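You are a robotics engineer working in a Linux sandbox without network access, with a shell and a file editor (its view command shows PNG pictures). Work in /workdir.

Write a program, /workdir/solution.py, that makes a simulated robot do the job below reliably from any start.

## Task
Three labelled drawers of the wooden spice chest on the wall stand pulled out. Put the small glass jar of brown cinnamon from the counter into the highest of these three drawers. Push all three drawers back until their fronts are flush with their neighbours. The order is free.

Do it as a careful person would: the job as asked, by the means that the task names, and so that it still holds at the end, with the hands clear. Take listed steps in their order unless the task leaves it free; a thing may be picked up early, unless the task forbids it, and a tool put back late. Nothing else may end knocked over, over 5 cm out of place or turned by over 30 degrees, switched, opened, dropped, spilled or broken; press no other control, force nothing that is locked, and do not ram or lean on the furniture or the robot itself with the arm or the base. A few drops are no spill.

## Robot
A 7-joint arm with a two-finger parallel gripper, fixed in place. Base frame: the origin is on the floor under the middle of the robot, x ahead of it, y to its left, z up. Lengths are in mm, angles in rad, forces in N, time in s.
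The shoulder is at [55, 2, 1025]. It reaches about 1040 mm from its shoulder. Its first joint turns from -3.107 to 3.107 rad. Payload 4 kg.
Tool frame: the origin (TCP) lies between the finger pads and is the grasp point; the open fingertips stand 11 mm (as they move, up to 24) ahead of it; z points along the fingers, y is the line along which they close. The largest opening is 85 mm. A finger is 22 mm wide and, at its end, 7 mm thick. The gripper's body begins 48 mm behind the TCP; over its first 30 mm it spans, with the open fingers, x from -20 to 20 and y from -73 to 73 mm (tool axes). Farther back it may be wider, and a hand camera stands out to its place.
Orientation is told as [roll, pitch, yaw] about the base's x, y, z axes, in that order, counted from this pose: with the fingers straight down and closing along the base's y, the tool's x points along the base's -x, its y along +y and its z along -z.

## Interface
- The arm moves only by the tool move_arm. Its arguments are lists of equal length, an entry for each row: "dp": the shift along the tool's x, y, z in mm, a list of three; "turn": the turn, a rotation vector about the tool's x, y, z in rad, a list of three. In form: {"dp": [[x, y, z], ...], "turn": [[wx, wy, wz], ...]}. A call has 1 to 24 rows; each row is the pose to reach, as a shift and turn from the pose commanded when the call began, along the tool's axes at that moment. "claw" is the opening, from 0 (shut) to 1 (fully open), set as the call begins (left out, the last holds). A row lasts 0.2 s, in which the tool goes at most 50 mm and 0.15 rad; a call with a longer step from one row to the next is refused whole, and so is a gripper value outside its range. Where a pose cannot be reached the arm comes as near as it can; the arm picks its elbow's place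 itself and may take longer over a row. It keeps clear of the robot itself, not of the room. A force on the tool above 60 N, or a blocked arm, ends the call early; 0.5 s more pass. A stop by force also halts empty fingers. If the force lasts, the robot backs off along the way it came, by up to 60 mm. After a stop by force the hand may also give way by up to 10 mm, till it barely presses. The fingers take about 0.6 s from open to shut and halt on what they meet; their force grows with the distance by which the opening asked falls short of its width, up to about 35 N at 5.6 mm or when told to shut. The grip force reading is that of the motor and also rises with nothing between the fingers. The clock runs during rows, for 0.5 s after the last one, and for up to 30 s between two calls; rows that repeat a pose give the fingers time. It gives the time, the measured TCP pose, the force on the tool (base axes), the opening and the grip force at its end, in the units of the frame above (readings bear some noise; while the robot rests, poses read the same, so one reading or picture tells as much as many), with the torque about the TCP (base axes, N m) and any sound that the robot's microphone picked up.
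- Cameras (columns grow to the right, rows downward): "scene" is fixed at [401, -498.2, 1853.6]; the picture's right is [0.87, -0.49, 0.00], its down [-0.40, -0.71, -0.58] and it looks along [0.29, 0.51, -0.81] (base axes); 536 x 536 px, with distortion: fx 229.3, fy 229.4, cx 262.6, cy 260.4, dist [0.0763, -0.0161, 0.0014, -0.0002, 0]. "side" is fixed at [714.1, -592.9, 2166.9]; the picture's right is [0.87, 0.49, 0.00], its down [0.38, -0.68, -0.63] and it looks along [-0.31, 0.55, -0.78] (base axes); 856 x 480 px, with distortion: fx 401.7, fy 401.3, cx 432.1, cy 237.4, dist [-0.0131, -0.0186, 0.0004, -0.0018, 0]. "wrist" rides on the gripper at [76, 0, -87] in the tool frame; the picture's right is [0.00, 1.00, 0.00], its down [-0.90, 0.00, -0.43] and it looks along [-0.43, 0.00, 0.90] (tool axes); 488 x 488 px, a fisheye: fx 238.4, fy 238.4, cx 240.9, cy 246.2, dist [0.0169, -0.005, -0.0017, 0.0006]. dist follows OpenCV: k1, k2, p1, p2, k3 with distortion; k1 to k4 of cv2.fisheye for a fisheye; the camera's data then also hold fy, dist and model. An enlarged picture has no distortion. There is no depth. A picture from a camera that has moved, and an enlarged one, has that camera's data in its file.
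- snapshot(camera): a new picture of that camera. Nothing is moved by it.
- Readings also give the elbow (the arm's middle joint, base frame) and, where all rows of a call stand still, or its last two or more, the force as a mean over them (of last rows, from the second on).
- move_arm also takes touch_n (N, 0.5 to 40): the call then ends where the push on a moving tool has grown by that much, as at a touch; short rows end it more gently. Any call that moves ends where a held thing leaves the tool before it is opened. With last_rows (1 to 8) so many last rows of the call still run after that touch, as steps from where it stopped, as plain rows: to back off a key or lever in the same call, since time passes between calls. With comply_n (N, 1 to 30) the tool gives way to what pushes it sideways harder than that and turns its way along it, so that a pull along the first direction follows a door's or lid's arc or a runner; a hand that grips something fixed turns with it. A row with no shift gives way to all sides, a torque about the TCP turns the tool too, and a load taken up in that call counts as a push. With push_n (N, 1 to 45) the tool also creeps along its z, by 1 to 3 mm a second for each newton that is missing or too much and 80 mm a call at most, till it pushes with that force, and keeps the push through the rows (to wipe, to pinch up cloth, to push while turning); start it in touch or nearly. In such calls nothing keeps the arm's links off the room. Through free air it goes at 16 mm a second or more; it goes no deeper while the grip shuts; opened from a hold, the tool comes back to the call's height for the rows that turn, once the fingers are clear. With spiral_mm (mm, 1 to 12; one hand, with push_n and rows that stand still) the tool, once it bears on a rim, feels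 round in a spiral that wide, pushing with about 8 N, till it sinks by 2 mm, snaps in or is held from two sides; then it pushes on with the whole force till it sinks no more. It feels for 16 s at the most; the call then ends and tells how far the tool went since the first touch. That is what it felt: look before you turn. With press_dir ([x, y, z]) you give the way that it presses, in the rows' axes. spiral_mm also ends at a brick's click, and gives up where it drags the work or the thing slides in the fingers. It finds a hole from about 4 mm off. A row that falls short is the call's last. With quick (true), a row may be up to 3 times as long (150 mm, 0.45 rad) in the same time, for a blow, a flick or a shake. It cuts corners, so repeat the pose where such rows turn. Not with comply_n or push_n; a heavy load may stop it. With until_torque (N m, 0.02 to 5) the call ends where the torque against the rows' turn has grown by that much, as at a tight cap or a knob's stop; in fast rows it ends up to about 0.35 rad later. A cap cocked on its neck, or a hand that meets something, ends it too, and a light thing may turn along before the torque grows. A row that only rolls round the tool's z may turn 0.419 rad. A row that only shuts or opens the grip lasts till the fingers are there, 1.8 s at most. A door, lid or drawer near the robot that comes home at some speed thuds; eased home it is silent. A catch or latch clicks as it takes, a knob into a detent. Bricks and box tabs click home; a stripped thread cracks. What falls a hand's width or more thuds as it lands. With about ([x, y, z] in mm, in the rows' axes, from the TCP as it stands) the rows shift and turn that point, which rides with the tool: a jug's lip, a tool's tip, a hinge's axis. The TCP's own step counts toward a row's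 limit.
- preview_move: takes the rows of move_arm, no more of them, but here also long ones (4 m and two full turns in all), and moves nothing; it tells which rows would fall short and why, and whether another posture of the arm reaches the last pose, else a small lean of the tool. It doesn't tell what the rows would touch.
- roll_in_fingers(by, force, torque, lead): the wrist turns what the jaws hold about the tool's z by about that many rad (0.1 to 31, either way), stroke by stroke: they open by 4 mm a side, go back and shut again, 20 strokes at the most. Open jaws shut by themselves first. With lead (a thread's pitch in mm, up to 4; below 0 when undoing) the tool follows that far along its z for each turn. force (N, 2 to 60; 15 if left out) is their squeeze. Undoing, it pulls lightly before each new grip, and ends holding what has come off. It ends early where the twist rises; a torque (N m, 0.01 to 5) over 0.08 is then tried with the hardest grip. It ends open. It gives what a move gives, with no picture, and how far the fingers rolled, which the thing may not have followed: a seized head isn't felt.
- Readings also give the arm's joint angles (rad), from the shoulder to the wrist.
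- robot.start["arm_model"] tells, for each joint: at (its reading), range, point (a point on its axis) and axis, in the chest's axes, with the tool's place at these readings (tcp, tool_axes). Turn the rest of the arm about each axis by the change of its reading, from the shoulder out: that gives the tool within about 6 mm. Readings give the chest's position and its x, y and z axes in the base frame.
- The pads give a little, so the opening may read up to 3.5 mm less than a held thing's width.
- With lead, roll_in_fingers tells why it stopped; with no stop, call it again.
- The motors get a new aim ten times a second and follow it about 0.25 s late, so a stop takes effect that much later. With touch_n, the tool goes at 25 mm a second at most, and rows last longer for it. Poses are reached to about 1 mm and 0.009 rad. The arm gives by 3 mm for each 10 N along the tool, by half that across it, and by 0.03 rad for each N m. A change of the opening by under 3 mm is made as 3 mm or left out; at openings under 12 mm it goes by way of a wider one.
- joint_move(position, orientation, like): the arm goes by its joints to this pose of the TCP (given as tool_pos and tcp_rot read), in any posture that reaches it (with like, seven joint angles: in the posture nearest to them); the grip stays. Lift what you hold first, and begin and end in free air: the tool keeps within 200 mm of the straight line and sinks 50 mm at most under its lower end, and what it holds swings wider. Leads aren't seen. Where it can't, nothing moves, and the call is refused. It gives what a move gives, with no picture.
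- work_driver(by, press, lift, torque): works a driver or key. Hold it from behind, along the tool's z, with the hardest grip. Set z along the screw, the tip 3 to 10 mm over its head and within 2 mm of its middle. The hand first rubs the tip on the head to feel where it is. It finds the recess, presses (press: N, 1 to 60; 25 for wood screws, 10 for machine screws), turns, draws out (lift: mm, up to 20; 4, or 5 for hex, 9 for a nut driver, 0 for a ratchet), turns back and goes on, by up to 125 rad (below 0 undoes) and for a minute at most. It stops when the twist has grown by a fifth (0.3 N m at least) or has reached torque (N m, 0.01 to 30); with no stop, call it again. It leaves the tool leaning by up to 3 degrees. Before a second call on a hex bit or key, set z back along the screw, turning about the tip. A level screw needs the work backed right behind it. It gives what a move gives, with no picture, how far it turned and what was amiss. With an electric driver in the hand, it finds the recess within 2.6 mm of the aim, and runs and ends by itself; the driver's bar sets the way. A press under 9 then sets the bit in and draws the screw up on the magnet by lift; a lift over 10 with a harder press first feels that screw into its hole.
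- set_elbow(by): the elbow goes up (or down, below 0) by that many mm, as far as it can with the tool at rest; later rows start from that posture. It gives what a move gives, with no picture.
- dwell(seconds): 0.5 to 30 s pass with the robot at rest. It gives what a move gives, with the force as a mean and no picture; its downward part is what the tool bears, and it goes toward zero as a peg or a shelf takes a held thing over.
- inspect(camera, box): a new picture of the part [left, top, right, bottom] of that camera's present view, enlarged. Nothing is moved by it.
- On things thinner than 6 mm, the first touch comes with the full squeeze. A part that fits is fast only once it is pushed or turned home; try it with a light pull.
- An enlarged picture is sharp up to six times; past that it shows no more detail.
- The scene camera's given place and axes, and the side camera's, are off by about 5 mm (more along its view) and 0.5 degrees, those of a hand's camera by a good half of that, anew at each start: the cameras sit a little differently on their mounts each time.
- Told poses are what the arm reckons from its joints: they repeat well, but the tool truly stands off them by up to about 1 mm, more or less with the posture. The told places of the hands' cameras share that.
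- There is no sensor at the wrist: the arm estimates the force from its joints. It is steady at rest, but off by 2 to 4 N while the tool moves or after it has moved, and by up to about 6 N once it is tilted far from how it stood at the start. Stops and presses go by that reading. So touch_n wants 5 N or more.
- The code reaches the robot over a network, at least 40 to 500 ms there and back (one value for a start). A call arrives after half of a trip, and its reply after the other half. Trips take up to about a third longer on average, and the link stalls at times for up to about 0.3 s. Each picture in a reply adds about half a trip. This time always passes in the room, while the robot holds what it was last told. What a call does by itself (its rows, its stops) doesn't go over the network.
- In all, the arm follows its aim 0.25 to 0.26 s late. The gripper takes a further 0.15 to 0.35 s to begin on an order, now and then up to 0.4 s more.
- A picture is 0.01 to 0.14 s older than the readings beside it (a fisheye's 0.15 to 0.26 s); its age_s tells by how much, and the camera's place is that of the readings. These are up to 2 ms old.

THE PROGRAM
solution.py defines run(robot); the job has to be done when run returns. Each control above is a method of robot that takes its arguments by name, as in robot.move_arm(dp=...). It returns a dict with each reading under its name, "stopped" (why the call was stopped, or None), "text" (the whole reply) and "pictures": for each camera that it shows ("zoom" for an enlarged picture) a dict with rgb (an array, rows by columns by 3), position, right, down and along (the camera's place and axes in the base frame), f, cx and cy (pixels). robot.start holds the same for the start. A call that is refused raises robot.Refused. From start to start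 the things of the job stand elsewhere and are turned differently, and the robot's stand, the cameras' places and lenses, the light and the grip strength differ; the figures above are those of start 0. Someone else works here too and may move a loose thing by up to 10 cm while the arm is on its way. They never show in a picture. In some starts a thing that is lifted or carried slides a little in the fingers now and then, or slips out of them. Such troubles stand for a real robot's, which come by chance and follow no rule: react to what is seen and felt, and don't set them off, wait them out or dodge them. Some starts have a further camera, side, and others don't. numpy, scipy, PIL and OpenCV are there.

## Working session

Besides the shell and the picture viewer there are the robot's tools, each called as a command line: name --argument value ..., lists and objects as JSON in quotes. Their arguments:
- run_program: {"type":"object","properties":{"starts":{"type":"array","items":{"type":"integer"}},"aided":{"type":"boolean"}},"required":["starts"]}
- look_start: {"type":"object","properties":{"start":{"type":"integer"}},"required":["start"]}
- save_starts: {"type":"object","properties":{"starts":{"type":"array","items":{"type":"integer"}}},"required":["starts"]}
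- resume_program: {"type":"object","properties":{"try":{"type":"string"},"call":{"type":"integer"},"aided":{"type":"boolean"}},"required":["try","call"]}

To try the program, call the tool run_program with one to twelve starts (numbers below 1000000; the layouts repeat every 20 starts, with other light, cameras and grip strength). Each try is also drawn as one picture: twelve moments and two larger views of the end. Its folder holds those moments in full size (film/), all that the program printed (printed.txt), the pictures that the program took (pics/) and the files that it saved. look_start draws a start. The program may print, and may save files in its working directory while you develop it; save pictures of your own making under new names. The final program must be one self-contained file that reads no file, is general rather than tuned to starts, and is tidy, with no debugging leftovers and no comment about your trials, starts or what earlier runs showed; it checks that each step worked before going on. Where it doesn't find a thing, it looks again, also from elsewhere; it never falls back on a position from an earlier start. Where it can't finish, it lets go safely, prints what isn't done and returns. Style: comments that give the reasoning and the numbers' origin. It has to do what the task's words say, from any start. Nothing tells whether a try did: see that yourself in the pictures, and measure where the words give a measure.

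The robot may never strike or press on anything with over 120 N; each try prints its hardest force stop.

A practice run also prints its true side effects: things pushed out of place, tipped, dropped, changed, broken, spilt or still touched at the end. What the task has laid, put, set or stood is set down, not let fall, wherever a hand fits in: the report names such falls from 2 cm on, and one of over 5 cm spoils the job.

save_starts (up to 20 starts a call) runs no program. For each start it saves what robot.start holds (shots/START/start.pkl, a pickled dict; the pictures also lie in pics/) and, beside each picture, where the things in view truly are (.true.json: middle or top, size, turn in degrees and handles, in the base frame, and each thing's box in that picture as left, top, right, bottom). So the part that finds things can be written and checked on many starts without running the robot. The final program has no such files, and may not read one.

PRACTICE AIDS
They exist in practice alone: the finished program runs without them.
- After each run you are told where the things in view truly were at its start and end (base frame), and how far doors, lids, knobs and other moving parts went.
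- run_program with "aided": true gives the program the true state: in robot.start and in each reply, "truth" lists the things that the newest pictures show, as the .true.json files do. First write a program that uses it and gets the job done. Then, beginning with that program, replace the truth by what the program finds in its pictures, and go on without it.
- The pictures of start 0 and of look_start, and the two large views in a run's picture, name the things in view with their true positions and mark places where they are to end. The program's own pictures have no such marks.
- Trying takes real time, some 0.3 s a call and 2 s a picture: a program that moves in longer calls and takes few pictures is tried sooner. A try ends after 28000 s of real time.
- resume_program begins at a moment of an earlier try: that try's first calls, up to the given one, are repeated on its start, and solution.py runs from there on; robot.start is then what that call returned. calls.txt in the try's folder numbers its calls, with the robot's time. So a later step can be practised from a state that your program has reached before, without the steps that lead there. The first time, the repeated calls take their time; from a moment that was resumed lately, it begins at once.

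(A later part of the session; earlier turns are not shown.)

```bash
cd /workdir && wc -l dev/main.py && sed -n 1,380p dev/main.py
```

```text
1069 dev/main.py
"""Put the cinnamon jar into the highest open drawer and push the three open drawers shut.

The fixed cameras place the chest roughly. The wrist camera then measures it by its knobs,
which also tells which drawers stand out and how that camera sits on its mount. The two lower
drawers are shut first, to make room for the arm. The jar is then taken from the counter and
stood in the highest drawer, which is shut last. Lengths are in mm, angles in rad, forces in N.
"""
import copy
from itertools import product

import cv2
import numpy as np
from scipy.optimize import least_squares
from scipy.spatial.transform import Rotation as Rot

UP = np.array([0.0, 0.0, 1.0])
DEG = np.pi / 180

# The furniture, as measured in calibrated pictures. Chest axes: the origin is the middle of the
# top left knob when its drawer is shut; x goes into the wall, y to the left, z up.
COLUMN, ROW = 150.0, 108.0
DRAWERS = list(product(range(4), range(3)))  # (column, row), counted from the top left
KNOB_HEIGHT, KNOB_RADIUS, KNOB_FACE = 1296.0, 13.0, -5.0
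CASE_LOW, CASE_HIGH = np.array([19.0, -526, -266]), np.array([193.0, 77, 73])
CASE_MIDDLE = np.array([0, -1.5 * COLUMN, -ROW])
TRAVEL = 125.0  # a drawer's whole stroke
FRONT_OUTER, FRONT_INNER, FRONT_TOP, FRONT_BOTTOM = 21.0, 33.0, 60.0, -42.0
SIDE_OUTER, SIDE_INNER, SIDE_TOP, DRAWER_FLOOR = 70.0, 61.0, 42.0, -33.0
COUNTER_HEIGHT, COUNTER_EDGE = 867.0, -600.0  # it runs along x, to the right of the chest
CLUTTER = 150.0  # what stands on the counter is lower than this, but for the mixer by the wall
MIXER = [(-200, -1500, -1300), (200, -645, -96)]

# The jar, measured likewise and by the fingers.
JAR_HEIGHT, JAR_RADIUS, LID_RADIUS = 84.0, 25.0, 21.1
LID_HEIGHT = COUNTER_HEIGHT + JAR_HEIGHT

# The arm cannot point straight down at the height of the top drawer, and a flatter hand would
# meet the drawer's front, so the jar is held at 45 degrees. The grip is just deep enough for
# the pads to bear on the glass under the lid, which keeps the hand high in the drawer.
GRIP_TILT, GRIP_DEPTH = 45 * DEG, 18.0
JAR_AXIS = np.array([np.sin(GRIP_TILT), 0, -np.cos(GRIP_TILT)])  # in tool axes
HANG = JAR_HEIGHT - GRIP_DEPTH  # from the TCP down to the jar's foot
OPEN = 76.0  # 13 mm a side round the jar, and no wider, for the sake of its neighbours
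EMPTY = 30.0  # an opening under this is narrower than any part of the jar
FLUSH = 3.0  # about twice the error with which a knob's depth is measured

# The robot, from its description and its pictures. Links: (from joint, to joint, share of the
# way, radius). Gripper and camera: (x, y, z, radius) in tool axes. Boxes: mast, head, stand.
REACH = 1040.0
CAMERA = np.array([76.0, 0, -87])
FINGERS_DOWN = np.diag([-1.0, 1.0, -1.0])
LINK_BALLS = ([(1, 3, t, 60) for t in np.linspace(0.35, 1, 7)]
              + [(3, 5, t, 58) for t in np.linspace(0.14, 1, 7)]
              + [(5, 6, t, 46) for t in (0.25, 0.5, 0.75, 1)])
BODY_BALLS = [(0, 0, -160, 41), (0, 0, -128, 41), (0, 22, -92, 24), (0, -22, -92, 24),
              (0, 0, -65, 23), (81, 0, -102, 24), (55, 0, -118, 16), (-44, 0, -100, 20),
              (-44, 0, -114, 20), (58, 30, -155, 27), (58, 0, -155, 27), (58, -30, -155, 27)]
OWN_BOXES = [[(-80, 140, 700), (-25, 198, 1520)], [(-95, 60, 1495), (56, 270, 1610)],
             [(-80, -150, 0), (160, 200, 900)]]


class Trouble(Exception):
    """A step could not be done; the text says why."""


class Slipped(Exception):
    """The jar has left the fingers before they were opened."""


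# ---------------------------------------------------------------- geometry

def unit(v):
    return v / np.linalg.norm(v, axis=-1, keepdims=True)


def ramp(value, none, full):
    return np.clip((value - none) / (full - none), 0, 1)


def circle(n):
    angle = np.arange(n) * 2 * np.pi / n
    return np.c_[np.cos(angle), np.sin(angle)]


def grid(*values):
    """All combinations of the values, with the coordinates along the last axis."""
    return np.stack(np.meshgrid(*values, indexing='ij'), -1).astype(float)


def level(heading):
    return np.array([np.cos(heading), np.sin(heading), 0.0])


def turn_z(angle):
    return Rot.from_rotvec(UP * angle).as_matrix()


def to_base(pose, points):
    """Points in chest axes, for a chest at pose (x, y, z, heading)."""
    return pose[:3] + points @ turn_z(pose[3]).T


def aim(heading, tilt):
    """Tool axes: fingers `tilt` off straight down toward `heading`, closing level, camera on top."""
    z = level(heading) * np.sin(tilt) - UP * np.cos(tilt)
    y = level(heading - np.pi / 2)
    return np.stack([np.cross(y, z), y, z], 1)


def between(a, b, step_mm, step_rad):
    """Poses along the straight way from pose a (left out) to pose b."""
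    turn = Rot.from_matrix(a[1].T @ b[1]).as_rotvec()
    n = int(max(np.linalg.norm(b[0] - a[0]) / step_mm, np.linalg.norm(turn) / step_rad)) + 1
    return [(a[0] + (b[0] - a[0]) * k / n, a[1] @ Rot.from_rotvec(turn * k / n).as_matrix())
            for k in range(1, n + 1)]


def box_distance(points, boxes):
    """Signed distance from each point to the nearest of the boxes [low corner, high corner]."""
    best = np.full(points.shape[:-1], np.inf)
    x, y, z = np.moveaxis(points, -1, 0).astype(np.float32, order='C')
    for low, high in np.asarray(boxes, np.float32):
        d = [np.maximum(low[k] - v, v - high[k]) for k, v in enumerate((x, y, z))]
        outside = np.sqrt(sum(np.maximum(v, 0) ** 2 for v in d))
        inside = np.minimum(np.maximum(np.maximum(d[0], d[1]), d[2]), 0)
        best = np.minimum(best, outside + inside)
    return best


def hand_balls(opening, tips=True, jar=False):
    """Balls that cover the hand; without the tips where those are meant to touch."""
    finger = [(opening / 2 + 10, -32, 18), (opening / 4 + 36, -54, 20), (opening / 8 + 46, -76, 21)]
    if tips:
        finger += [(opening / 2 + 5, 12, 14), (opening / 2 + 7, -8, 14)]
    balls = BODY_BALLS + [(0, side * y, z, r) for side in (1, -1) for y, z, r in finger]
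    if jar:
        balls += [(*(-JAR_AXIS * down), JAR_RADIUS + 4) for down in (0, HANG - 40, HANG - 14)]
    return np.array(balls, float)


# ---------------------------------------------------------------- moving

class Arm:
    """Kinematics from robot.start["arm_model"]; the methods work on many postures at once."""

    def __init__(self, start):
        model = start['arm_model']
        self.at = np.array(model['at'])
        self.range = np.array(model['range'])
        self.point = np.array(model['point']) + start['chest position']
        self.axis = unit(np.array(model['axis']))
        self.tcp = np.array(model['tcp']) + start['chest position']
        self.tool = Rot.from_matrix(np.array(model['tool_axes']).T).as_matrix()
        self.shoulder = np.array([*self.point[0, :2], self.point[1, 2]])
        self.upper, self.fore, self.hand = (
            np.linalg.norm(a - b) for a, b in
            [self.point[[1, 3]], self.point[[3, 5]], (self.point[5], self.tcp)])

    def forward(self, q):
        """Joint points, joint axes, TCP and tool axes."""
        q = np.atleast_2d(q) - self.at
        R, shift = np.tile(np.eye(3), (len(q), 1, 1)), np.zeros((len(q), 3))
        points, axes = [], []
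        for point, axis, angle in zip(self.point, self.axis, q.T[:, :, None, None]):
            points.append(R @ point + shift)
            axes.append(R @ axis)
            K = np.cross(np.eye(3), axis)
            R = R @ (np.eye(3) + np.sin(angle) * K + (1 - np.cos(angle)) * (K @ K))
            shift = points[-1] - R @ point
        return np.stack(points, 1), np.stack(axes, 1), R @ self.tcp + shift, R @ self.tool

    def follow(self, q, pos, R):
        """The least change of the joints that reaches a pose, which is how move_arm goes."""
        q = np.array(q, float)
        for _ in range(6):
            points, axes, tcp, tool = self.forward(q)
            miss = np.c_[(pos - tcp) / self.hand,
                         Rot.from_matrix(R @ tool.transpose(0, 2, 1)).as_rotvec()]
            reached = np.abs(miss).max(1) < 1e-3
            if reached.all():
                break
            J = np.concatenate([np.cross(axes, tcp[:, None] - points) / self.hand, axes], 2)
            step = (J @ np.linalg.solve(J.transpose(0, 2, 1) @ J + 1e-4 * np.eye(6),
                                        miss[..., None]))[..., 0]
            q += step / np.maximum(1, np.abs(step).max(1, keepdims=True) / 0.4)
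        return q, reached

    def postures(self, pos, R):
        """First guesses for a pose: the elbow all round its circle, shoulder and wrist both ways."""
        to_wrist = pos - R[:, 2] * self.hand - self.shoulder
        span = np.linalg.norm(to_wrist)
        along = (self.upper ** 2 - self.fore ** 2 + span ** 2) / (2 * span)
        if abs(along) >= self.upper:
            return np.zeros((0, 7))
        n = to_wrist / span
        side = unit(np.cross(UP, n) + 1e-6)
        upper = along * n + np.sqrt(self.upper ** 2 - along ** 2) * (
            circle(24) @ [np.cross(n, side), side])
        found = []
        for flip in (1, -1):
            q1 = np.arctan2(flip * upper[:, 1], flip * upper[:, 0])
            q2 = flip * np.arccos(upper[:, 2] / self.upper)
            turned = Rot.from_euler('ZY', np.c_[q1, q2])
            fore = unit(turned.inv().apply(to_wrist - upper))
            q3, q4 = -np.arctan2(fore[:, 1], fore[:, 0]), np.arccos(fore[:, 2])
            turned = turned * Rot.from_euler('ZY', np.c_[-q3, q4])
            M = turned.inv().as_matrix() @ R @ np.diag([-1.0, -1.0, 1.0])
            for bend in (1, -1):
                q5 = -np.arctan2(bend * M[:, 1, 2], bend * M[:, 0, 2])
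                q6 = bend * np.arccos(np.clip(M[:, 2, 2], -1, 1))
                q7 = -np.arctan2(bend * M[:, 2, 1], -bend * M[:, 2, 0])
                found.append(np.c_[q1, q2, q3, q4, q5, q6, q7])
        q = np.concatenate(found)
        return q[self.slack(q) > 0.05]

    def slack(self, q):
        """How far the nearest joint is from its end."""
        return np.minimum(q - self.range[:, 0], self.range[:, 1] - q).min(-1)

    def balls(self, q, hand):
        """Centres and radii of balls that cover the links and, after them, the hand."""
        points, _, tcp, tool = self.forward(q)
        centres = [points[:, a] * (1 - t) + points[:, b] * t for a, b, t, _ in LINK_BALLS]
        in_hand = tcp[:, None] + hand[:, :3] @ tool.transpose(0, 2, 1)
        return (np.concatenate([np.stack(centres, 1), in_hand], 1),
                np.r_[[ball[3] for ball in LINK_BALLS], hand[:, 3]])

    def gaps(self, q, hand, room, own=0):
        """Where the balls are, and how far each is from the room and (plus `own`) from the robot."""
        centres, radii = self.balls(q, hand)
        return centres, np.minimum(room(centres), box_distance(centres, OWN_BOXES) + own) - radii


class Mover:
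    """Plans and makes the moves, since the robot does not keep clear of the room by itself.

    A `room` is a function that gives the distance of points to the furniture.
    """

    def __init__(self, robot):
        self.robot, self.arm = robot, Arm(robot.start)
        self.random = np.random.default_rng(0)
        self.holding = False
        self.note(robot.start)

    def note(self, reply):
        self.q = np.array(reply['joint angles'])
        self.pos = np.array(reply['tool_pos'])
        self.axes = Rot.from_euler('xyz', reply['tcp_rot']).as_matrix() @ FINGERS_DOWN
        self.opening = reply['grip_width']
        self.stopped = reply['stopped']
        if self.holding and self.opening < EMPTY:
            self.holding = False
            raise Slipped

    def hand(self):
        return hand_balls(self.opening, jar=self.holding)

    def gap(self, room):
        return self.arm.gaps(self.q, self.hand(), room)[1].min()

    def lean(self, q):
        """0 in postures that keep a held jar upright, 1 where it would lie level."""
        return 1 - (self.arm.forward(q)[3] @ JAR_AXIS)[:, 2] if self.holding else np.zeros(len(q))

    def rate(self, options, hand, room, least, from_here=False):
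        """Rate ways to do a piece of work. Options are (cost, poses), all with as many poses.

        Each is followed through from every first posture. Those that keep `least` clear come
        back as (cost, posture, poses); room and joint travel to spare lower the cost.
        """
        seeds = [self.q[None] if from_here else self.arm.postures(*poses[0]) for _, poses in options]
        which = np.repeat(np.arange(len(options)), [len(s) for s in seeds])
        q, first = np.concatenate(seeds), None
        gap = link_gap = slack = np.full(len(q), np.inf)
        for k in range(len(options[0][1])):
            if not len(q):
                return []
            pos, R = (np.array([poses[k][part] for _, poses in options])[which] for part in (0, 1))
            q, reached = self.arm.follow(q, pos, R)
            first = q if first is None else first
            gaps = self.arm.gaps(q, hand, room)[1]
            gap = np.minimum(gap, gaps.min(1))
            link_gap = np.minimum(link_gap, gaps[:, :len(LINK_BALLS)].min(1))
            slack = np.minimum(slack, self.arm.slack(q))
            keep = reached & (gap > least) & (slack > 0.1)
            q, first, which, gap, link_gap, slack = (
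                v[keep] for v in (q, first, which, gap, link_gap, slack))
        spare = (0.6 * np.sqrt(np.clip(gap + 3, 0, 35)) + np.minimum(link_gap, 50) / 25
                 + 4 * np.minimum(slack, 0.5))
        return [(options[i][0] - gain, posture, options[i][1])
                for i, gain, posture in zip(which, spare, first)]

    def route(self, goal, room):
        """A short, clear way in joint space: two via postures, improved by random search."""
        hand = self.hand()
        own = 15  # the robot guards its own body, and its elbow has to pass close under its head
        end_centres, end_gaps = self.arm.gaps(np.array([self.q, goal]), hand, room, own)
        length = np.linalg.norm(goal - self.q)

        def judge(vias, samples):
            ends = [np.tile(q, (len(vias), 1, 1)) for q in (self.q, goal)]
            knots = np.concatenate([ends[0], vias, ends[1]], 1)
            q = np.linspace(knots[:, :-1], knots[:, 1:], samples, axis=2).reshape(-1, 7)
            centres, gaps = self.arm.gaps(q, hand, room, own)
            # 18 mm are asked for; less near an end of the way that is itself tighter.
            away = np.linalg.norm(centres[:, None] - end_centres, axis=-1)
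            wanted = np.minimum((end_gaps - 3 + 0.1 * away).min(1), 18)
            short = np.maximum(wanted - gaps, 0).reshape(len(vias), -1).max(1)
            tight = (ramp(gaps.min(1), 35, 0) ** 2).reshape(len(vias), -1).mean(1)
            cost = (np.linalg.norm(np.diff(knots, axis=1), axis=2).sum(1)
                    + 0.5 * short + 3 * (short > 0) + 8 * tight
                    + 20 * self.lean(q).reshape(len(vias), -1).max(1))
            return cost, short

        few = 4 + int(np.abs(goal - self.q).max() / 0.25)
        best = np.linspace(self.q, goal, 4)[None, 1:3]
        (cost,), (short,) = judge(best, 5 * few)
        if short == 0 and cost < length + 1.5:
            return [goal]
        for spread in (0.6, 0.4, 0.3, 0.2, 0.15, 0.1, 0.05) * 4:
            noise = self.random.normal(0, spread, (60, 3, 7)) * (self.random.random((60, 1, 7)) < 0.6)
            vias = np.clip(best + noise[:, :1] + 0.5 * noise[:, 1:],
                           self.arm.range[:, 0] + 0.1, self.arm.range[:, 1] - 0.1)
            # Coarse samples could skip a corner, so they only shortlist for fine ones.
            vias = vias[np.argsort(judge(vias, few)[0])[:4]]
            costs, shorts = judge(vias, 5 * few)
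            k = np.argmin(costs)
            if costs[k] < cost:
                best, cost, short = vias[k:k + 1], costs[k], shorts[k]
        return [*best[0], goal] if short == 0 else None

    def travel(self, way, room):
        """Follow a route; False where the arm's posture leaves it, so that it is planned anew."""
        for knot in way:
            # Short steps keep joint_move, which picks its own way, close to the planned one.
            for q in np.linspace(self.q, knot, int(np.abs(knot - self.q).max() / 0.7) + 2)[1:]:
                poses = list(zip(*self.arm.forward(np.linspace(self.q, q, 9)[1:])[2:]))
                pos, R = poses[-1]
                try:
                    self.note(self.robot.joint_move(
                        position=pos.tolist(), like=q.tolist(),
                        orientation=Rot.from_matrix(R @ FINGERS_DOWN).as_euler('xyz').tolist()))
                except self.robot.Refused:
                    least = min(self.gap(room) - 3, 10)
                    if not self.rate([(0, poses)], self.hand(), room, least, from_here=True):
                        return False
                    self.line(poses, 40)
                if self.stopped:
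                    self.rest()
                    raise Trouble('the arm was stopped on a way that should have been free')
                if np.abs(self.q - q).max() > 0.2:
                    return False
        return True

    def go_to_best(self, options, room, least, work_hand=None, work_room=None):
        """Go through `room` to the first pose of the best option within reach; give its poses."""
        rated = self.rate(options, self.hand() if work_hand is None else work_hand,
                          work_room or room, least)
        if not rated:
            return None
        # Postures that are near, with little in the direct way to them, go first.
        costs, goals, works = zip(*rated)
        direct = np.linspace(self.q, goals, 14)
        gaps = np.array([self.arm.gaps(q, self.hand(), room)[1].min(1) for q in direct])
        costs += (np.linalg.norm(direct[-1] - self.q, axis=1) * (0.4 + 0.6 * ramp(gaps, 0, -40).mean(0))
                  + 5 * np.max([self.lean(q) for q in direct], 0))
        tried = []
        for i in np.argsort(costs):
            q, poses = goals[i], works[i]
            if gaps[-1, i] < least or any(np.abs(q - other).max() < 0.45 for other in tried):
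                continue
            for _ in range(3):
                way = self.route(q, room)
                if not way:
                    break
                if self.travel(way, room):
                    return poses
            tried.append(q)
            if len(tried) == 15:
```

```bash
cd /workdir && sed -n 380,740p dev/main.py
```

```text
            if len(tried) == 15:
                break
        return None

    def line(self, poses, step=20, **how):
        """Straight moves through the poses, `step` mm a row; False if stopped on the way."""
        rows, last = [], (self.pos, self.axes)
        for pose in poses:
            rows += between(last, pose, step, max(step / 300, 0.02))
            last = pose
        for k in range(0, len(rows), 24):
            part = rows[k:k + 24]
            self.note(self.robot.move_arm(
                dp=[(self.axes.T @ (pos - self.pos)).tolist() for pos, _ in part],
                turn=[Rot.from_matrix(self.axes.T @ R).as_rotvec().tolist() for _, R in part], **how))
            if self.stopped:
                return False
        return True

    def shift(self, by, step=20, **how):
        return self.line([(self.pos + by, self.axes)], step, **how)

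    def rest(self):
        self.note(self.robot.dwell(seconds=0.5))

    def grip(self, opening):
        self.holding = False
        self.note(self.robot.move_arm(dp=[[0, 0, 0]], turn=[[0, 0, 0]], claw=opening / 85))


# ---------------------------------------------------------------- seeing

class View:
    """A picture with its camera. Colours are logarithms, so that exposure drops out of ratios."""

    def __init__(self, picture):
        self.camera = picture
        self.position = np.array(picture['position'])
        self.axes = np.array([picture['right'], picture['down'], picture['along']])
        smooth = cv2.GaussianBlur(picture['rgb'].astype(np.float32), (0, 0), 0.7)
        self.colours = np.moveaxis(np.log(smooth + 6), -1, 0)

    def mounted(self, error):
        """The same picture from a camera that is shifted (mm) and turned (degrees) on its mount."""
        view = copy.copy(self)
        view.position = self.position + error[:3] @ self.axes
        view.axes = Rot.from_rotvec(error[3:] * DEG).as_matrix().T @ self.axes
        return view

    def project(self, points):
        """Pixels of points; those that the lens does not see land far outside the picture."""
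        camera = self.camera
        x, y, z = np.moveaxis((points - self.position) @ self.axes.T, -1, 0)
        side, k = np.hypot(x, y) + 1e-9, camera.get('dist', np.zeros(5))
        angle = np.arctan2(side, z)
        if camera.get('model') == 'fisheye':
            widest, out = 1.03, angle * np.polyval([*k[::-1], 1], angle ** 2)
        else:  # the tangential terms come to less than a pixel
            widest, slope = 1.15, np.tan(np.minimum(angle, 1.15))
            out = slope * np.polyval([k[4], k[1], k[0], 1], slope ** 2)
        out = np.where(angle < widest, out, 10) / side
        return np.stack([camera['cx'] + camera['f'] * out * x,
                         camera['cy'] + camera.get('fy', camera['f']) * out * y], -1)

    def sample(self, image, points, outside=np.nan):
        pixels = self.project(points).astype(np.float32)
        return cv2.remap(image, pixels.reshape(-1, *pixels.shape[-2:]), None, cv2.INTER_LINEAR,
                         borderValue=outside).reshape(points.shape[:-1])

    def wood(self):
        """+1 on the chest's dark brown, -1 elsewhere.

        Against the picture's median, which is wall and floor, the wood is darker by 0.3 to 0.9,
        with red over green and green over blue by about 0.25. The rug is redder than that and
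        the cupboards are more orange. Closing fills in the knobs and labels.
        """
        r, g, b = self.colours - np.median(self.colours, (1, 2), keepdims=True)
        share = (ramp(g, -0.1, -0.37) * ramp(r - g, 0.02, 0.12)
                 * ramp(r - g, 0.62, 0.48) * ramp(g - b, 0.65, 0.48))
        kernel = cv2.getStructuringElement(cv2.MORPH_ELLIPSE, (7, 7))
        return 2 * cv2.morphologyEx(share, cv2.MORPH_CLOSE, kernel) - 1

    def gold(self):
        """About 0.5 on the lid, 0.2 on bare pine, 0.1 on the counter, less on red and brown."""
        r, g, b = self.colours
        return g - b - 0.7 * np.maximum(r - g, 0)


def trace_disc(image, centre, radius):
    """Fit a circle to a bright disc's edge: x, y, radius, and the misfit as a share of it."""
    ways = circle(32)
    for _ in range(2):
        steps = radius * np.linspace(0.55, 1.45, 37)
        spokes = (centre + ways[:, None] * steps[:, None]).astype(np.float32)
        along = cv2.remap(image, spokes, None, cv2.INTER_LINEAR)
        fall = np.nan_to_num(along[:, :-4] - along[:, 4:])
        steepest = fall.max(1)
        weight = np.maximum(fall - 0.6 * steepest[:, None], 0) + 1e-9
        edge = ways * (weight @ steps[2:-2] / weight.sum(1))[:, None]
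        trust = ramp(steepest, 0, abs(np.median(steepest)) + 1e-9)
        x, y, radius = least_squares(
            lambda v: trust * (np.linalg.norm(edge - v[:2], axis=1) - v[2]), [0, 0, radius],
            loss='cauchy', f_scale=0.05 * radius).x
        centre, radius = centre + [x, y], max(radius, 1)
    misfit = np.abs(np.linalg.norm(edge - [x, y], axis=1) - radius)
    return *centre, radius, np.quantile(misfit, 0.65) / radius


def find_discs(image, radii, contrast):
    """Round patches that are brighter than most of their rim, the strongest first."""
    scores = []
    for radius in radii:
        inner, outer = (
            np.sort([np.roll(image, shift, (0, 1)) for shift in np.rint(circle(16) * r).astype(int)], 0)
            for r in (0.65 * radius, 1.3 * radius + 1))
        scores.append(np.nan_to_num(np.minimum(inner[1], image) - outer[8:13].mean(0)))
    score, size = np.max(scores, 0), radii[np.argmax(scores, 0)]
    y, x = np.nonzero((score > contrast) & (score == cv2.dilate(score, np.ones((11, 11)))))
    discs = np.reshape([trace_disc(image, np.array([x[i], y[i]]), size[y[i], x[i]])
                        for i in np.argsort(-score[y, x])], (-1, 4))
    return discs[discs[:, 3] < 0.12]  # the end of a label misses a circle by more


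def find_lid(view, near, axis, reach, sizes):
    """The lid as a gold disc on the plane through `near` across `axis`, or None.

    Gives its centre on that plane and its size there against the true one, which is
    under 1 where it lies beyond the plane.
    """
    cell = LID_RADIUS / 14
    across = unit(np.cross(axis, view.axes[0]))
    plane = np.array([across, np.cross(axis, across)])
    steps = np.arange(-reach, reach, cell)
    flat = view.sample(view.gold(), near + grid(steps, steps) @ plane)
    for x, y, radius, _ in find_discs(flat, 14 * np.geomspace(*sizes, 5), 0.16):
        if sizes[0] < radius / 14 < sizes[1]:
            return near + (np.array([y, x]) * cell - reach) @ plane, radius / 14
    return None


def find_gold(view, points, valid):
    """Those of a level 4 mm grid of points where a patch of gold shows, the strongest first.

    From afar the lid may mirror the window and lose its round shape, but some gold is left.
    """
    flat = np.where(valid, view.sample(view.gold(), points), np.nan)
    if np.isnan(flat).all():
        return []
    gold = cv2.GaussianBlur(np.nan_to_num(flat - np.nanmedian(flat)), (0, 0), 1.5)
    peak = (gold > 0.2) & (gold == cv2.dilate(gold, np.ones((21, 21))))
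    return points[peak][np.argsort(-gold[peak])]


def find_chest(views, centres, radii):
    """A rough pose of the chest from its outline in fixed cameras, or None.

    The balls (centres, radii) cover the arm, which hides what is behind it.
    """
    maps = [view.wood() for view in views]
    for view, wood in zip(views, maps):
        for centre, radius in zip(centres, radii):
            size = view.camera['f'] * radius / max((centre - view.position) @ view.axes[2], 100)
            cv2.circle(wood, view.project(centre).astype(int).tolist(), int(size) + 1, 0, -1)

    # In the floor plan, the chest is a rectangle over which there is wood at each of its heights.
    steps = np.arange(-1200, 1201, 10)
    heights = KNOB_HEIGHT + np.linspace(CASE_LOW[2] + 12, CASE_HIGH[2] - 8, 8)
    points = np.moveaxis(grid(steps, steps, heights), 2, 0)
    plan = np.mean([view.sample(wood, points, 0) for view, wood in zip(views, maps)], (0, 1))
    plan[np.hypot(steps[:, None], steps) > REACH + 100] = -1  # the table's wood is much the same
    patch, best = grid(*[np.arange(-340, 341, 10)] * 2), (-1, None, None)
    for heading in np.arange(0, 180, 3) * DEG:
        inside = (np.abs(patch @ turn_z(heading)[:2, :2]) < (CASE_HIGH - CASE_LOW)[:2] / 2).all(-1)
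        cover = cv2.filter2D(plan, -1, inside / inside.sum(), borderType=cv2.BORDER_CONSTANT)
        if cover.max() > best[0]:
            best = cover.max(), steps[list(np.unravel_index(cover.argmax(), cover.shape))], heading
    cover, middle, heading = best
    if cover < 0.3:
        return None
    if level(heading)[:2] @ middle < 0:  # the drawers face the robot
        heading -= np.pi

    # Then shift and turn the case till its outline holds the most wood and the least else.
    centre = (CASE_LOW + CASE_HIGH) * [0.5, 0.5, 0]
    corners = np.linspace(CASE_LOW, CASE_HIGH, 3)
    corners = grid(corners[::2, 0], corners[:, 1], corners[::2, 2]).reshape(-1, 3) - centre

    def held(pose):
        total = 0
        for view, wood in zip(views, maps):
            outline = cv2.convexHull((view.project(to_base(pose, corners)) * 8).astype(np.int32))
            inside = cv2.fillConvexPoly(np.zeros(wood.shape, np.uint8), outline, 1, shift=3)
            mm_a_pixel = np.linalg.norm([*middle, KNOB_HEIGHT] - view.position) / view.camera['f']
            total += wood[inside > 0].sum() * mm_a_pixel ** 2
        return total

    pose = np.array([*middle, KNOB_HEIGHT, heading])
    nudges = grid([0, -1, 1], [0, -1, 1], [0], [0, -1 / 400, 1 / 400]).reshape(-1, 4)
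    for size in np.repeat([16, 8, 4, 2], 8):
        pose = max(pose + size * nudges, key=held)
    return np.r_[to_base(pose, -centre), pose[3]]


def knob(drawer, out):
    """A drawer's knob in chest axes, for one or many distances `out`."""
    return np.stack(np.broadcast_arrays(-out, -COLUMN * drawer[0], -ROW * drawer[1]), -1)


def match(view, discs, knobs, play):
    """How well (0 to 1) the best disc fits each knob, given `play` in knob radii; and which."""
    size = (KNOB_RADIUS * view.camera['f'] / np.linalg.norm(knobs - view.position, axis=-1))[..., None]
    off = np.linalg.norm(view.project(knobs)[..., None, :] - discs[:, :2], axis=-1) / size
    cost = (off / play) ** 2 + (np.log(discs[:, 2] / size) / 0.12) ** 2 + (discs[:, 3] / 0.1) ** 2
    return np.exp(-cost.min(-1) / 2), cost.argmin(-1)


class Chest:
    """Where the chest hangs and how far its drawers are out, fitted to all looks at it so far."""

    def __init__(self, pose):
        self.pose = pose
        self.mount = np.zeros(6)  # the wrist camera's mounting error
        self.surveyed = False  # once it is, only the drawers in `out` are taken to move
        self.out = {}
        self.looks = []
        self.since = dict.fromkeys(DRAWERS, 0)  # the first look since a drawer was last touched
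        self.seen = dict.fromkeys(DRAWERS, 0)  # how many of those show its knob

    @property
    def inward(self):
        return level(self.pose[3])

    def place(self, points):
        return to_base(self.pose, np.asarray(points))

    def local(self, points):
        return (points - self.pose[:3]) @ turn_z(self.pose[3])

    def touched(self, drawer):
        self.since[drawer], self.seen[drawer] = len(self.looks), 0

    def add_look(self, view):
        # White stands out from wood in blue, the more so against red; 4.5 to 22 px are knobs
        # from 700 to 140 mm away. The fingers fill the rows under 300.
        r, _, b = view.colours[:, :300]
        discs = find_discs(1.6 * b - r, np.geomspace(4.5, 22, 9), 0.3)
        if len(discs) and (self.looks or self.lock_on(view, discs)):
            self.looks.append((view, discs))
            for play in (0.7, 0.35):
                self.adjust(self.pair_up(play))

    def lock_on(self, view, discs):
        """Bring the rough pose onto the grid of knobs; less than half a column off, it is unique."""
        shut = np.array([knob(drawer, 0) for drawer in DRAWERS])
        shifts = grid(np.arange(-60, 61, 5), np.arange(-65, 66, 5), [0]).reshape(-1, 1, 3)
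        best = 3.5  # of the nine shut knobs, this many must fit at least
        found = None
        for turn in np.arange(-10, 11, 2) * DEG:
            knobs = self.place((shut - CASE_MIDDLE) @ turn_z(turn).T + CASE_MIDDLE + shifts)
            fit = match(view, discs, knobs, 0.7)[0].sum(1)
            if fit.max() > best:
                best, found = fit.max(), np.r_[knobs[fit.argmax(), 0], self.pose[3] + turn]
        if found is not None:
            self.pose = found
        return found is not None

    def pair_up(self, play):
        """Slide each knob along its runner to where the looks show it: (look, drawer, pixel)."""
        pairs = []
        for drawer in DRAWERS:
            looks = range(self.since[drawer], len(self.looks))
            free = drawer in self.out or not self.surveyed
            outs = np.arange(0, TRAVEL + 10, 2) if free else np.zeros(1)
            fits = [match(self.looks[i][0].mounted(self.mount), self.looks[i][1],
                          self.place(knob(drawer, outs)), play) for i in looks]
            total = sum(fit for fit, _ in fits)
            k = np.argmax(total)
            if not self.surveyed and (outs[k] < 15 or total[k] < total[0] + 0.3):
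                self.out.pop(drawer, None)
                k = 0
            elif free and total[k] > 0.2:
                self.out[drawer] = outs[k]
            found = [(i, drawer, self.looks[i][1][which[k], :2])
                     for i, (fit, which) in zip(looks, fits) if fit[k] > 0.2]
            self.seen[drawer] = len(found)
            pairs += found
        return pairs

    def adjust(self, pairs):
        """Fit the pose, the camera's mount and the drawers together.

        Knobs are found to half a pixel. The mount is held to its stated play of some 4 mm and
        0.3 degrees, and the height to 2 mm.
        """
        loose = [drawer for drawer in self.out if self.seen[drawer]]
        by_look = {}
        for i, drawer, pixel in pairs:
            by_look.setdefault(i, []).append((drawer, pixel))

        def misses(v):
            out = dict(zip(loose, v[10:]))
            parts = [v[4:7] / 4, v[7:10] / 0.3, (v[2:3] - KNOB_HEIGHT) / 2]
            for i, found in by_look.items():
                knobs = to_base(v, np.array([knob(drawer, out.get(drawer, 0)) for drawer, _ in found]))
                pixels = self.looks[i][0].mounted(v[4:10]).project(knobs)
                parts.append((pixels - [pixel for _, pixel in found]).ravel() / 0.5)
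            return np.concatenate(parts)

        v = least_squares(misses, np.r_[self.pose, self.mount, [self.out[d] for d in loose]],
                          loss='soft_l1', x_scale='jac').x
        self.pose, self.mount = v[:4], v[4:10]
        self.out.update(zip(loose, v[10:]))

    def room(self, without=None, hollow=None, clutter=CLUTTER):
        """The room as boxes: `without` a drawer that is pushed, `hollow` one that is reached into."""
        # Before the survey any drawer may be right out, and the pose may be 20 mm off.
        doubt = 0 if self.surveyed else 20
        low, high = CASE_LOW - 6 - doubt, CASE_HIGH + 4 + doubt
        face = KNOB_FACE if self.surveyed else KNOB_FACE - TRAVEL - doubt
        wall = [(CASE_HIGH[0] - 40, -2000, -2000), (900, 2000, 2000)]  # with its picture and door frame
        boxes = [wall, MIXER, [(FRONT_OUTER if hollow else face, *low[1:]), high]]
        for drawer, out in self.out.items():
            if drawer == without or not self.surveyed:
                continue
            parts = [[(KNOB_FACE, -SIDE_OUTER, FRONT_BOTTOM), (170, SIDE_OUTER, FRONT_TOP)]]
            if drawer == hollow:
                parts = [[(FRONT_OUTER, -SIDE_OUTER, FRONT_BOTTOM), (FRONT_INNER, SIDE_OUTER, FRONT_TOP)],
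                         [(KNOB_FACE, -SIDE_OUTER, FRONT_BOTTOM), (FRONT_OUTER, SIDE_OUTER, KNOB_RADIUS)],
                         [(FRONT_OUTER, SIDE_INNER, FRONT_BOTTOM), (170, SIDE_OUTER, SIDE_TOP)],
                         [(FRONT_OUTER, -SIDE_OUTER, FRONT_BOTTOM), (170, -SIDE_INNER, SIDE_TOP)]]
            boxes += list(knob(drawer, out) + parts)
        return lambda points: np.minimum(box_distance(self.local(points), boxes),
                                         points[..., 2] - COUNTER_HEIGHT - clutter)


# ---------------------------------------------------------------- the job

class Job:
    def __init__(self, robot):
        self.robot, self.move = robot, Mover(robot)
        self.chest = None
        self.jar_place = None  # the lid's middle where the jar was last seen on the counter
        self.blocked = []  # tool axes with which the fingers met something beside the jar
        self.lid_at_grip = None  # how far over the TCP the lid was seen as the fingers shut
        self.to_do = ['shut the two lower drawers', 'put the jar into the highest drawer',
                      'shut that drawer']

    def work(self):
        self.locate_chest()
        top, *lower = self.survey()
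        for drawer in reversed(lower):
            self.shut(drawer)
        self.to_do.pop(0)
        self.bring_jar(top)
        self.to_do.pop(0)
        self.shut(top)
        self.to_do = ['check that the fronts are flush']
        self.check_fronts()

    def picture(self):
        return View(self.robot.snapshot(camera='wrist')['pictures']['wrist'])
```

```bash
cd /workdir && sed -n 740,1100p dev/main.py
```

```text
        return View(self.robot.snapshot(camera='wrist')['pictures']['wrist'])

    def true_view(self):
        return self.picture().mounted(self.chest.mount)

    def bearing(self, point):
        return np.arctan2(*(point - self.move.arm.shoulder)[1::-1])

    def go_to_look(self, target, heading, yaw, tilts, distances, not_from=()):
        """Get the target straight ahead of the camera, over the fingers.

        The pose is near `yaw` off the heading and near the first tilt and distance, and away from
        the camera places `not_from`.
        """
        options = []
        for off, tilt, distance in product(np.arange(-45, 46, 15), tilts, distances):
            R = aim(heading + off * DEG, tilt * DEG)
            eye = target - R[:, 2] * distance
            if all(np.linalg.norm(eye - place) > 130 for place in not_from):
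                cost = (2 * abs(off - yaw) + abs(tilt - tilts[0])) * DEG + abs(distance - distances[0]) / 150
                options.append((cost, [(eye - R @ CAMERA, R)]))
        return bool(options and self.move.go_to_best(options, self.chest.room(), 20))

    def look_at_chest(self, yaw, not_from=()):
        """From about 380 mm all the knobs fit into the part of the picture that the fingers leave."""
        chest = self.chest
        if not self.go_to_look(chest.place(CASE_MIDDLE - [30, 0, 0]), chest.pose[3], yaw,
                               (76, 86, 64, 50), (380, 320, 440, 500), not_from):
            raise Trouble('found no way to look at the chest')
        view = self.picture()
        chest.add_look(view)
        return view.position

    # -- the chest

    def locate_chest(self):
        move = self.move
        pictures = {name: picture for name, picture in self.robot.start['pictures'].items()
                    if name != 'wrist'}
        for _ in range(3):
            centres, radii = move.arm.balls(move.q, move.hand())
            pose = find_chest([View(picture) for picture in pictures.values()], centres[0], radii)
            if pose is not None:
                break
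            # The arm may hide it. The way back toward the shoulder is the one known to be free.
            move.shift(-level(self.bearing(move.pos)) * 60, touch_n=15)
            pictures = {name: self.robot.snapshot(camera=name)['pictures'][name] for name in pictures}
        else:
            raise Trouble('did not find the spice chest')
        self.chest = Chest(pose)
        # A hand among the open drawers leaves along them, the one way that cannot catch on any.
        centres, radii = move.arm.balls(move.q, move.hand())
        gap = (self.chest.room()(centres) - radii)[0, len(LINK_BALLS):].min()
        if gap < 10:
            move.shift(-self.chest.inward * min(15 - gap, 120))
        move.grip(0)

    def survey(self):
        """Find the three open drawers, the highest first. Looks from two sides give their depth."""
        chest, places = self.chest, []
        for yaw in (-25, 25, 0, -45, 45):
            places.append(self.look_at_chest(yaw, places))
            if (len(chest.out) == 3 and all(chest.seen[drawer] >= 2 for drawer in chest.out)
                    and sum(chest.seen.values()) >= 16):
                chest.surveyed = True
                return sorted(chest.out, key=lambda drawer: drawer[1])
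        raise Trouble('did not make out three open drawers')

    def is_flush(self, drawer):
        return self.chest.seen[drawer] > 0 and self.chest.out[drawer] < FLUSH

    def shut(self, drawer):
        """Push a drawer home, harder each time that it stays out; a drawer may take up to 40 N."""
        for force in (12, 25, 40):
            self.push(drawer, force)
            if not self.chest.seen[drawer]:
                self.look_at_chest(0)
            if self.is_flush(drawer):
                return
        raise Trouble('a drawer does not go home')

    def push(self, drawer, force):
        """Push the knob with the shut fingertips, as nearly along the runner as the arm allows."""
        chest, move = self.chest, self.move

        def on_knob(R, out):
            """The pose in which the foremost corner of the tips (22 by 14 mm) meets the knob."""
            sideways = R[:, 1] @ chest.inward
            corner = [11, 7 * np.sign(sideways) * (abs(sideways) > 0.1), 24]
            return chest.place(knob(drawer, out - KNOB_FACE)) - R @ corner, R

        move.grip(0)
        options = [(2 * abs(yaw) + 1.5 * (np.pi / 2 - tilt),
                    [on_knob(aim(chest.pose[3] + yaw, tilt), out)
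                     for out in np.linspace(chest.out[drawer] + 40, 0, 5)])
                   for yaw, tilt in grid([0, 15, -15, 30, -30], [82, 70, 58, 45]).reshape(-1, 2) * DEG]
        poses = move.go_to_best(options, chest.room(), 10, hand_balls(0, tips=False),
                                chest.room(without=drawer))
        if not poses:
            raise Trouble('cannot reach the knob of a drawer')
        R = poses[0][1]
        chest.add_look(self.picture())
        move.line([on_knob(R, chest.out[drawer] + 25)])
        # The last stretch is slow, and the drawer's own stop ends it: it aims past home by the
        # doubt in the chest's place and by the arm's give of 0.3 mm a newton.
        if move.line([on_knob(R, 6)], 5, touch_n=min(force + 10, 40)):
            move.line([on_knob(R, -6 - 0.3 * force)], 0.7, touch_n=force)
        chest.out[drawer] = max((on_knob(R, 0)[0] - move.pos) @ chest.inward, 0)
        move.shift(-chest.inward * 60)
        chest.touched(drawer)
        chest.add_look(self.picture())

    def check_fronts(self):
        """Measure the three drawers against the others once more, which leaves the hand well clear."""
        places = []
        for yaw in (0, -30, 30):
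            for drawer in self.chest.out:
                self.chest.touched(drawer)
            places.append(self.look_at_chest(yaw, places))
            if all(map(self.is_flush, self.chest.out)):
                return
            for drawer in self.chest.out:
                if self.chest.seen[drawer] and not self.is_flush(drawer):
                    self.shut(drawer)
        raise Trouble('could not see all three fronts flush')

    # -- the jar

    def bring_jar(self, drawer):
        for _ in range(8):
            try:
                if self.pick_up():
                    return self.stand_in(drawer)
            except Slipped:
                self.move.shift(UP * 30)
        raise Trouble('could not keep hold of the jar')

    def jar_candidates(self):
        """Where the jar may be: its last place, then any gold seen in a sweep over the counter."""
        chest = self.chest
        if self.jar_place is not None:
            yield self.jar_place
        height = LID_HEIGHT - chest.pose[2]
        plane = chest.place(grid(np.arange(-1200, 0, 4), np.arange(-1150, -450, 4), [height])[:, :, 0])
        for along, over in ((-500, 160), (-280, 160), (-720, 160), (-500, 320), (-500, 40), (-900, 200)):
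            target = chest.place([along, COUNTER_EDGE - over, height])
            if not self.go_to_look(target, self.bearing(target), 0, (20, 5, 35, 50), (370, 310, 430)):
                continue
            view = self.true_view()
            # Only what shows against the counter top counts: the rug has yellow in it too.
            behind = plane + (plane - view.position) * JAR_HEIGHT / (view.position[2] - LID_HEIGHT)
            yield from find_gold(view, plane, chest.local(behind)[..., 1] < COUNTER_EDGE)[:3]

    def see_jar(self, near):
        """The lid's middle, if the jar stands within sight of the hand; it may have been moved."""
        found = find_lid(self.true_view(), near, UP, 150, (0.86, 1.16))
        return None if found is None else found[0]

    def go_over(self, lid):
        """Hover over a place on the counter in a posture from which the hand can come down on it."""
        options = []
        for yaw in np.arange(-90, 91, 15) * DEG:
            R = aim(self.bearing(lid) + yaw, GRIP_TILT)
            alike = sum(abs(R[:, 1] @ other[:, 1]) > np.cos(40 * DEG) for other in self.blocked)
            options.append((abs(yaw) + 6 * alike,
                            [(lid + UP * (height - GRIP_DEPTH), R) for height in (200, 130, 60, 0)]))
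        return self.move.go_to_best(options, self.chest.room(), -15, hand_balls(OPEN),
                                    self.chest.room(clutter=10))

    def find_jar(self):
        """Hover over the jar, having seen its lid from above, where it does not glare."""
        for guess in self.jar_candidates():
            for _ in range(3):
                lid = self.see_jar(guess) if self.go_over(guess) else None
                if lid is None:
                    break
                if np.linalg.norm(lid - guess) < 35:
                    self.jar_place = lid
                    return
                guess = lid
        raise Trouble('did not find the jar standing on the counter')

    def rise(self):
        self.move.shift(UP * (LID_HEIGHT + 182 - self.move.pos[2]))

    def come_down(self):
        """Lower the open fingers round the jar, looking at each stop. False if that fails.

        The tips are level with the lid when the TCP is 43 mm over its place. A step to the side
        could then tip the jar over, so if it has been moved the hand starts afresh instead.
        """
        move = self.move
        move.line([(np.r_[self.jar_place[:2], move.pos[2]], move.axes)])
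        for height in (120, 85, 58, 30, 0):
            guard = {'touch_n': 8} if height < 85 else {}
            free = move.line([(self.jar_place + UP * (height - GRIP_DEPTH), move.axes)], **guard)
            lid = self.see_jar(self.jar_place)
            if lid is None:
                return False
            moved, self.jar_place = np.linalg.norm(lid - self.jar_place), lid
            if moved > 7:
                return False
            if not free:
                self.blocked.append(move.axes)
                return False
        return move.line([(self.jar_place - UP * GRIP_DEPTH, move.axes)])

    def lid_in_hand(self):
        """How far over the TCP the lid of the held jar is, by its size in the picture; or None."""
        move, view = self.move, self.true_view()
        axis = move.axes @ JAR_AXIS
        found = find_lid(view, move.pos + axis * GRIP_DEPTH, axis, 55, (0.68, 1.15))
        if found is None:
            return None
        centre, size = found
        return (view.position + (centre - view.position) / size - move.pos) @ axis

    def slide(self):
        """How far the jar has slid down in the fingers since they shut."""
        for _ in range(3):
            height = self.lid_in_hand()
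            if height is not None:
                return self.lid_at_grip - height
            self.move.rest()
        # Unseen, the opening still tells whether the pads are on the glass or up on the lid.
        return 0 if self.move.opening > JAR_RADIUS + LID_RADIUS else GRIP_DEPTH

    def pick_up(self):
        """Grip the jar and lift it over the clutter, watching it. False if it has to be taken anew."""
        move = self.move
        move.grip(OPEN)
        self.find_jar()
        if self.come_down():
            move.grip(0)
            self.lid_at_grip = self.lid_in_hand()
            # The pads give up to 3.5 mm on the glass; the lid alone would read narrower still.
            move.holding = self.lid_at_grip is not None and -5 < move.opening - 2 * JAR_RADIUS < 4
            if move.holding:
                for _ in range(3):
                    move.shift(UP * 67, 12)
                    if self.slide() > 6:  # the pads are about to leave the glass
                        self.lower_onto(COUNTER_HEIGHT)
                        break
                else:
                    return True
            move.grip(OPEN)
        self.rise()
        return False

    def lower_onto(self, surface):
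        """Lower the jar till a surface at that height bears it. False if it is held up above it."""
        move = self.move
        for force in (7, 10, 13):  # the force reading drifts by 2 to 4 N in a move
            above = move.pos[2] - HANG - self.slide() - surface
            if above < 5 and force > 7:
                return True
            if above < 20 or move.shift(-UP * (above - 10), 5, touch_n=force):
                move.shift(-UP * (min(above, 10) + 8), 2, touch_n=force)
        return move.pos[2] - HANG - self.slide() - surface < 10

    def ways_in(self, drawer):
        """Options to stand the jar in the middle of the drawer and draw the hand out again.

        Where the robot stands near the chest, its arm fits between the drawer and its own mast
        only if the hand comes in leaning and swung aside, and straightens as it sinks.
        """
        chest = self.chest
        # 66 mm behind the front, the hand's underside clears the front and its camera the case.
        foot = chest.place(knob(drawer, chest.out[drawer]) + [FRONT_INNER + 66, 0, DRAWER_FLOOR])
        options = []
        for yaw, swing, lean, far in product(np.array([0, 7, -7, 14, -14]) * DEG, np.array([0, 20, -20]) * DEG,
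                                             np.array([0, 10, 20]) * DEG, (40, 110)):
            poses = []
            # The foot passes 27 mm over the front, which is 93 mm high, in case the jar slides.
            for back, rise, share in ((far, 120, 1), (far * 0.7, 120, 1), (far * 0.4, 118, 1),
                                      (12, 112, 1), (8, 75, 0.7), (3, 40, 0.3), (0, 22, 0), (0, 0, 0)):
                R = aim(chest.pose[3] + yaw + swing * share, GRIP_TILT + lean * share)
                poses.append((foot - chest.inward * back + UP * rise + R @ JAR_AXIS * HANG, R))
            down = poses[-1][0]
            poses += [(down - R[:, 2] * 45 + UP * 10, R),
                      (down - R[:, 2] * 75 + UP * 10 - chest.inward * 50, R)]
            options.append((4 * abs(yaw) + abs(swing) + 2 * lean, poses))
        return foot, options

    def stand_in(self, drawer):
        chest, move = self.chest, self.move
        foot, options = self.ways_in(drawer)
        poses = move.go_to_best(options, chest.room(), -2, hand_balls(2 * JAR_RADIUS),
                                chest.room(hollow=drawer))
        if not poses:
            raise Trouble('found no way into the drawer')
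        slide = max(self.slide(), 0)
        way = [(pos + R @ JAR_AXIS * slide, R) for pos, R in poses[:7]]
        move.line(way[:4], 12)
        try:
            move.line(way[4:], 5, touch_n=10)
            if not self.lower_onto(foot[2]):
                move.line(way[::-1], 12)
                raise Trouble('the jar does not go down into the drawer')
        except Slipped:
            pass  # it was over the drawer already; the look below tells where it is
        move.grip(2 * JAR_RADIUS + 18)  # as wide as the drawer's sides allow
        higher = UP * max(move.pos[2] - poses[7][0][2], 0)
        move.line([(pos + higher, R) for pos, R in poses[8:]], 12)
        for _ in range(3):
            if find_lid(self.true_view(), foot + UP * JAR_HEIGHT, UP, 75, (0.88, 1.25)):
                return
            move.shift(UP * 20)
        raise Trouble('did not see the jar standing in the drawer')

    def let_go(self):
        """Stand a held jar back where it came from; rather keep it than let it fall."""
        move = self.move
        try:
            if move.holding and self.go_over(self.jar_place) and self.lower_onto(COUNTER_HEIGHT):
                move.grip(OPEN)
                self.rise()
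        except (Trouble, Slipped, self.robot.Refused):
            print('The jar could not be stood back on the counter.')


def run(robot):
    job = Job(robot)
    try:
        job.work()
    except (Trouble, robot.Refused) as trouble:
        job.let_go()
        print(f'Stopped: {trouble}. Not done: {"; ".join(job.to_do)}.')
    else:
        print('The jar stands in the highest drawer, and the three drawers are flush.')
```

```bash
cd /workdir && cp dev/main.py solution.py && python -c "import ast;ast.parse(open('solution.py').read())" && grep -n "open(\|pickle\|truth" solution.py
```

```text
(no output)
```

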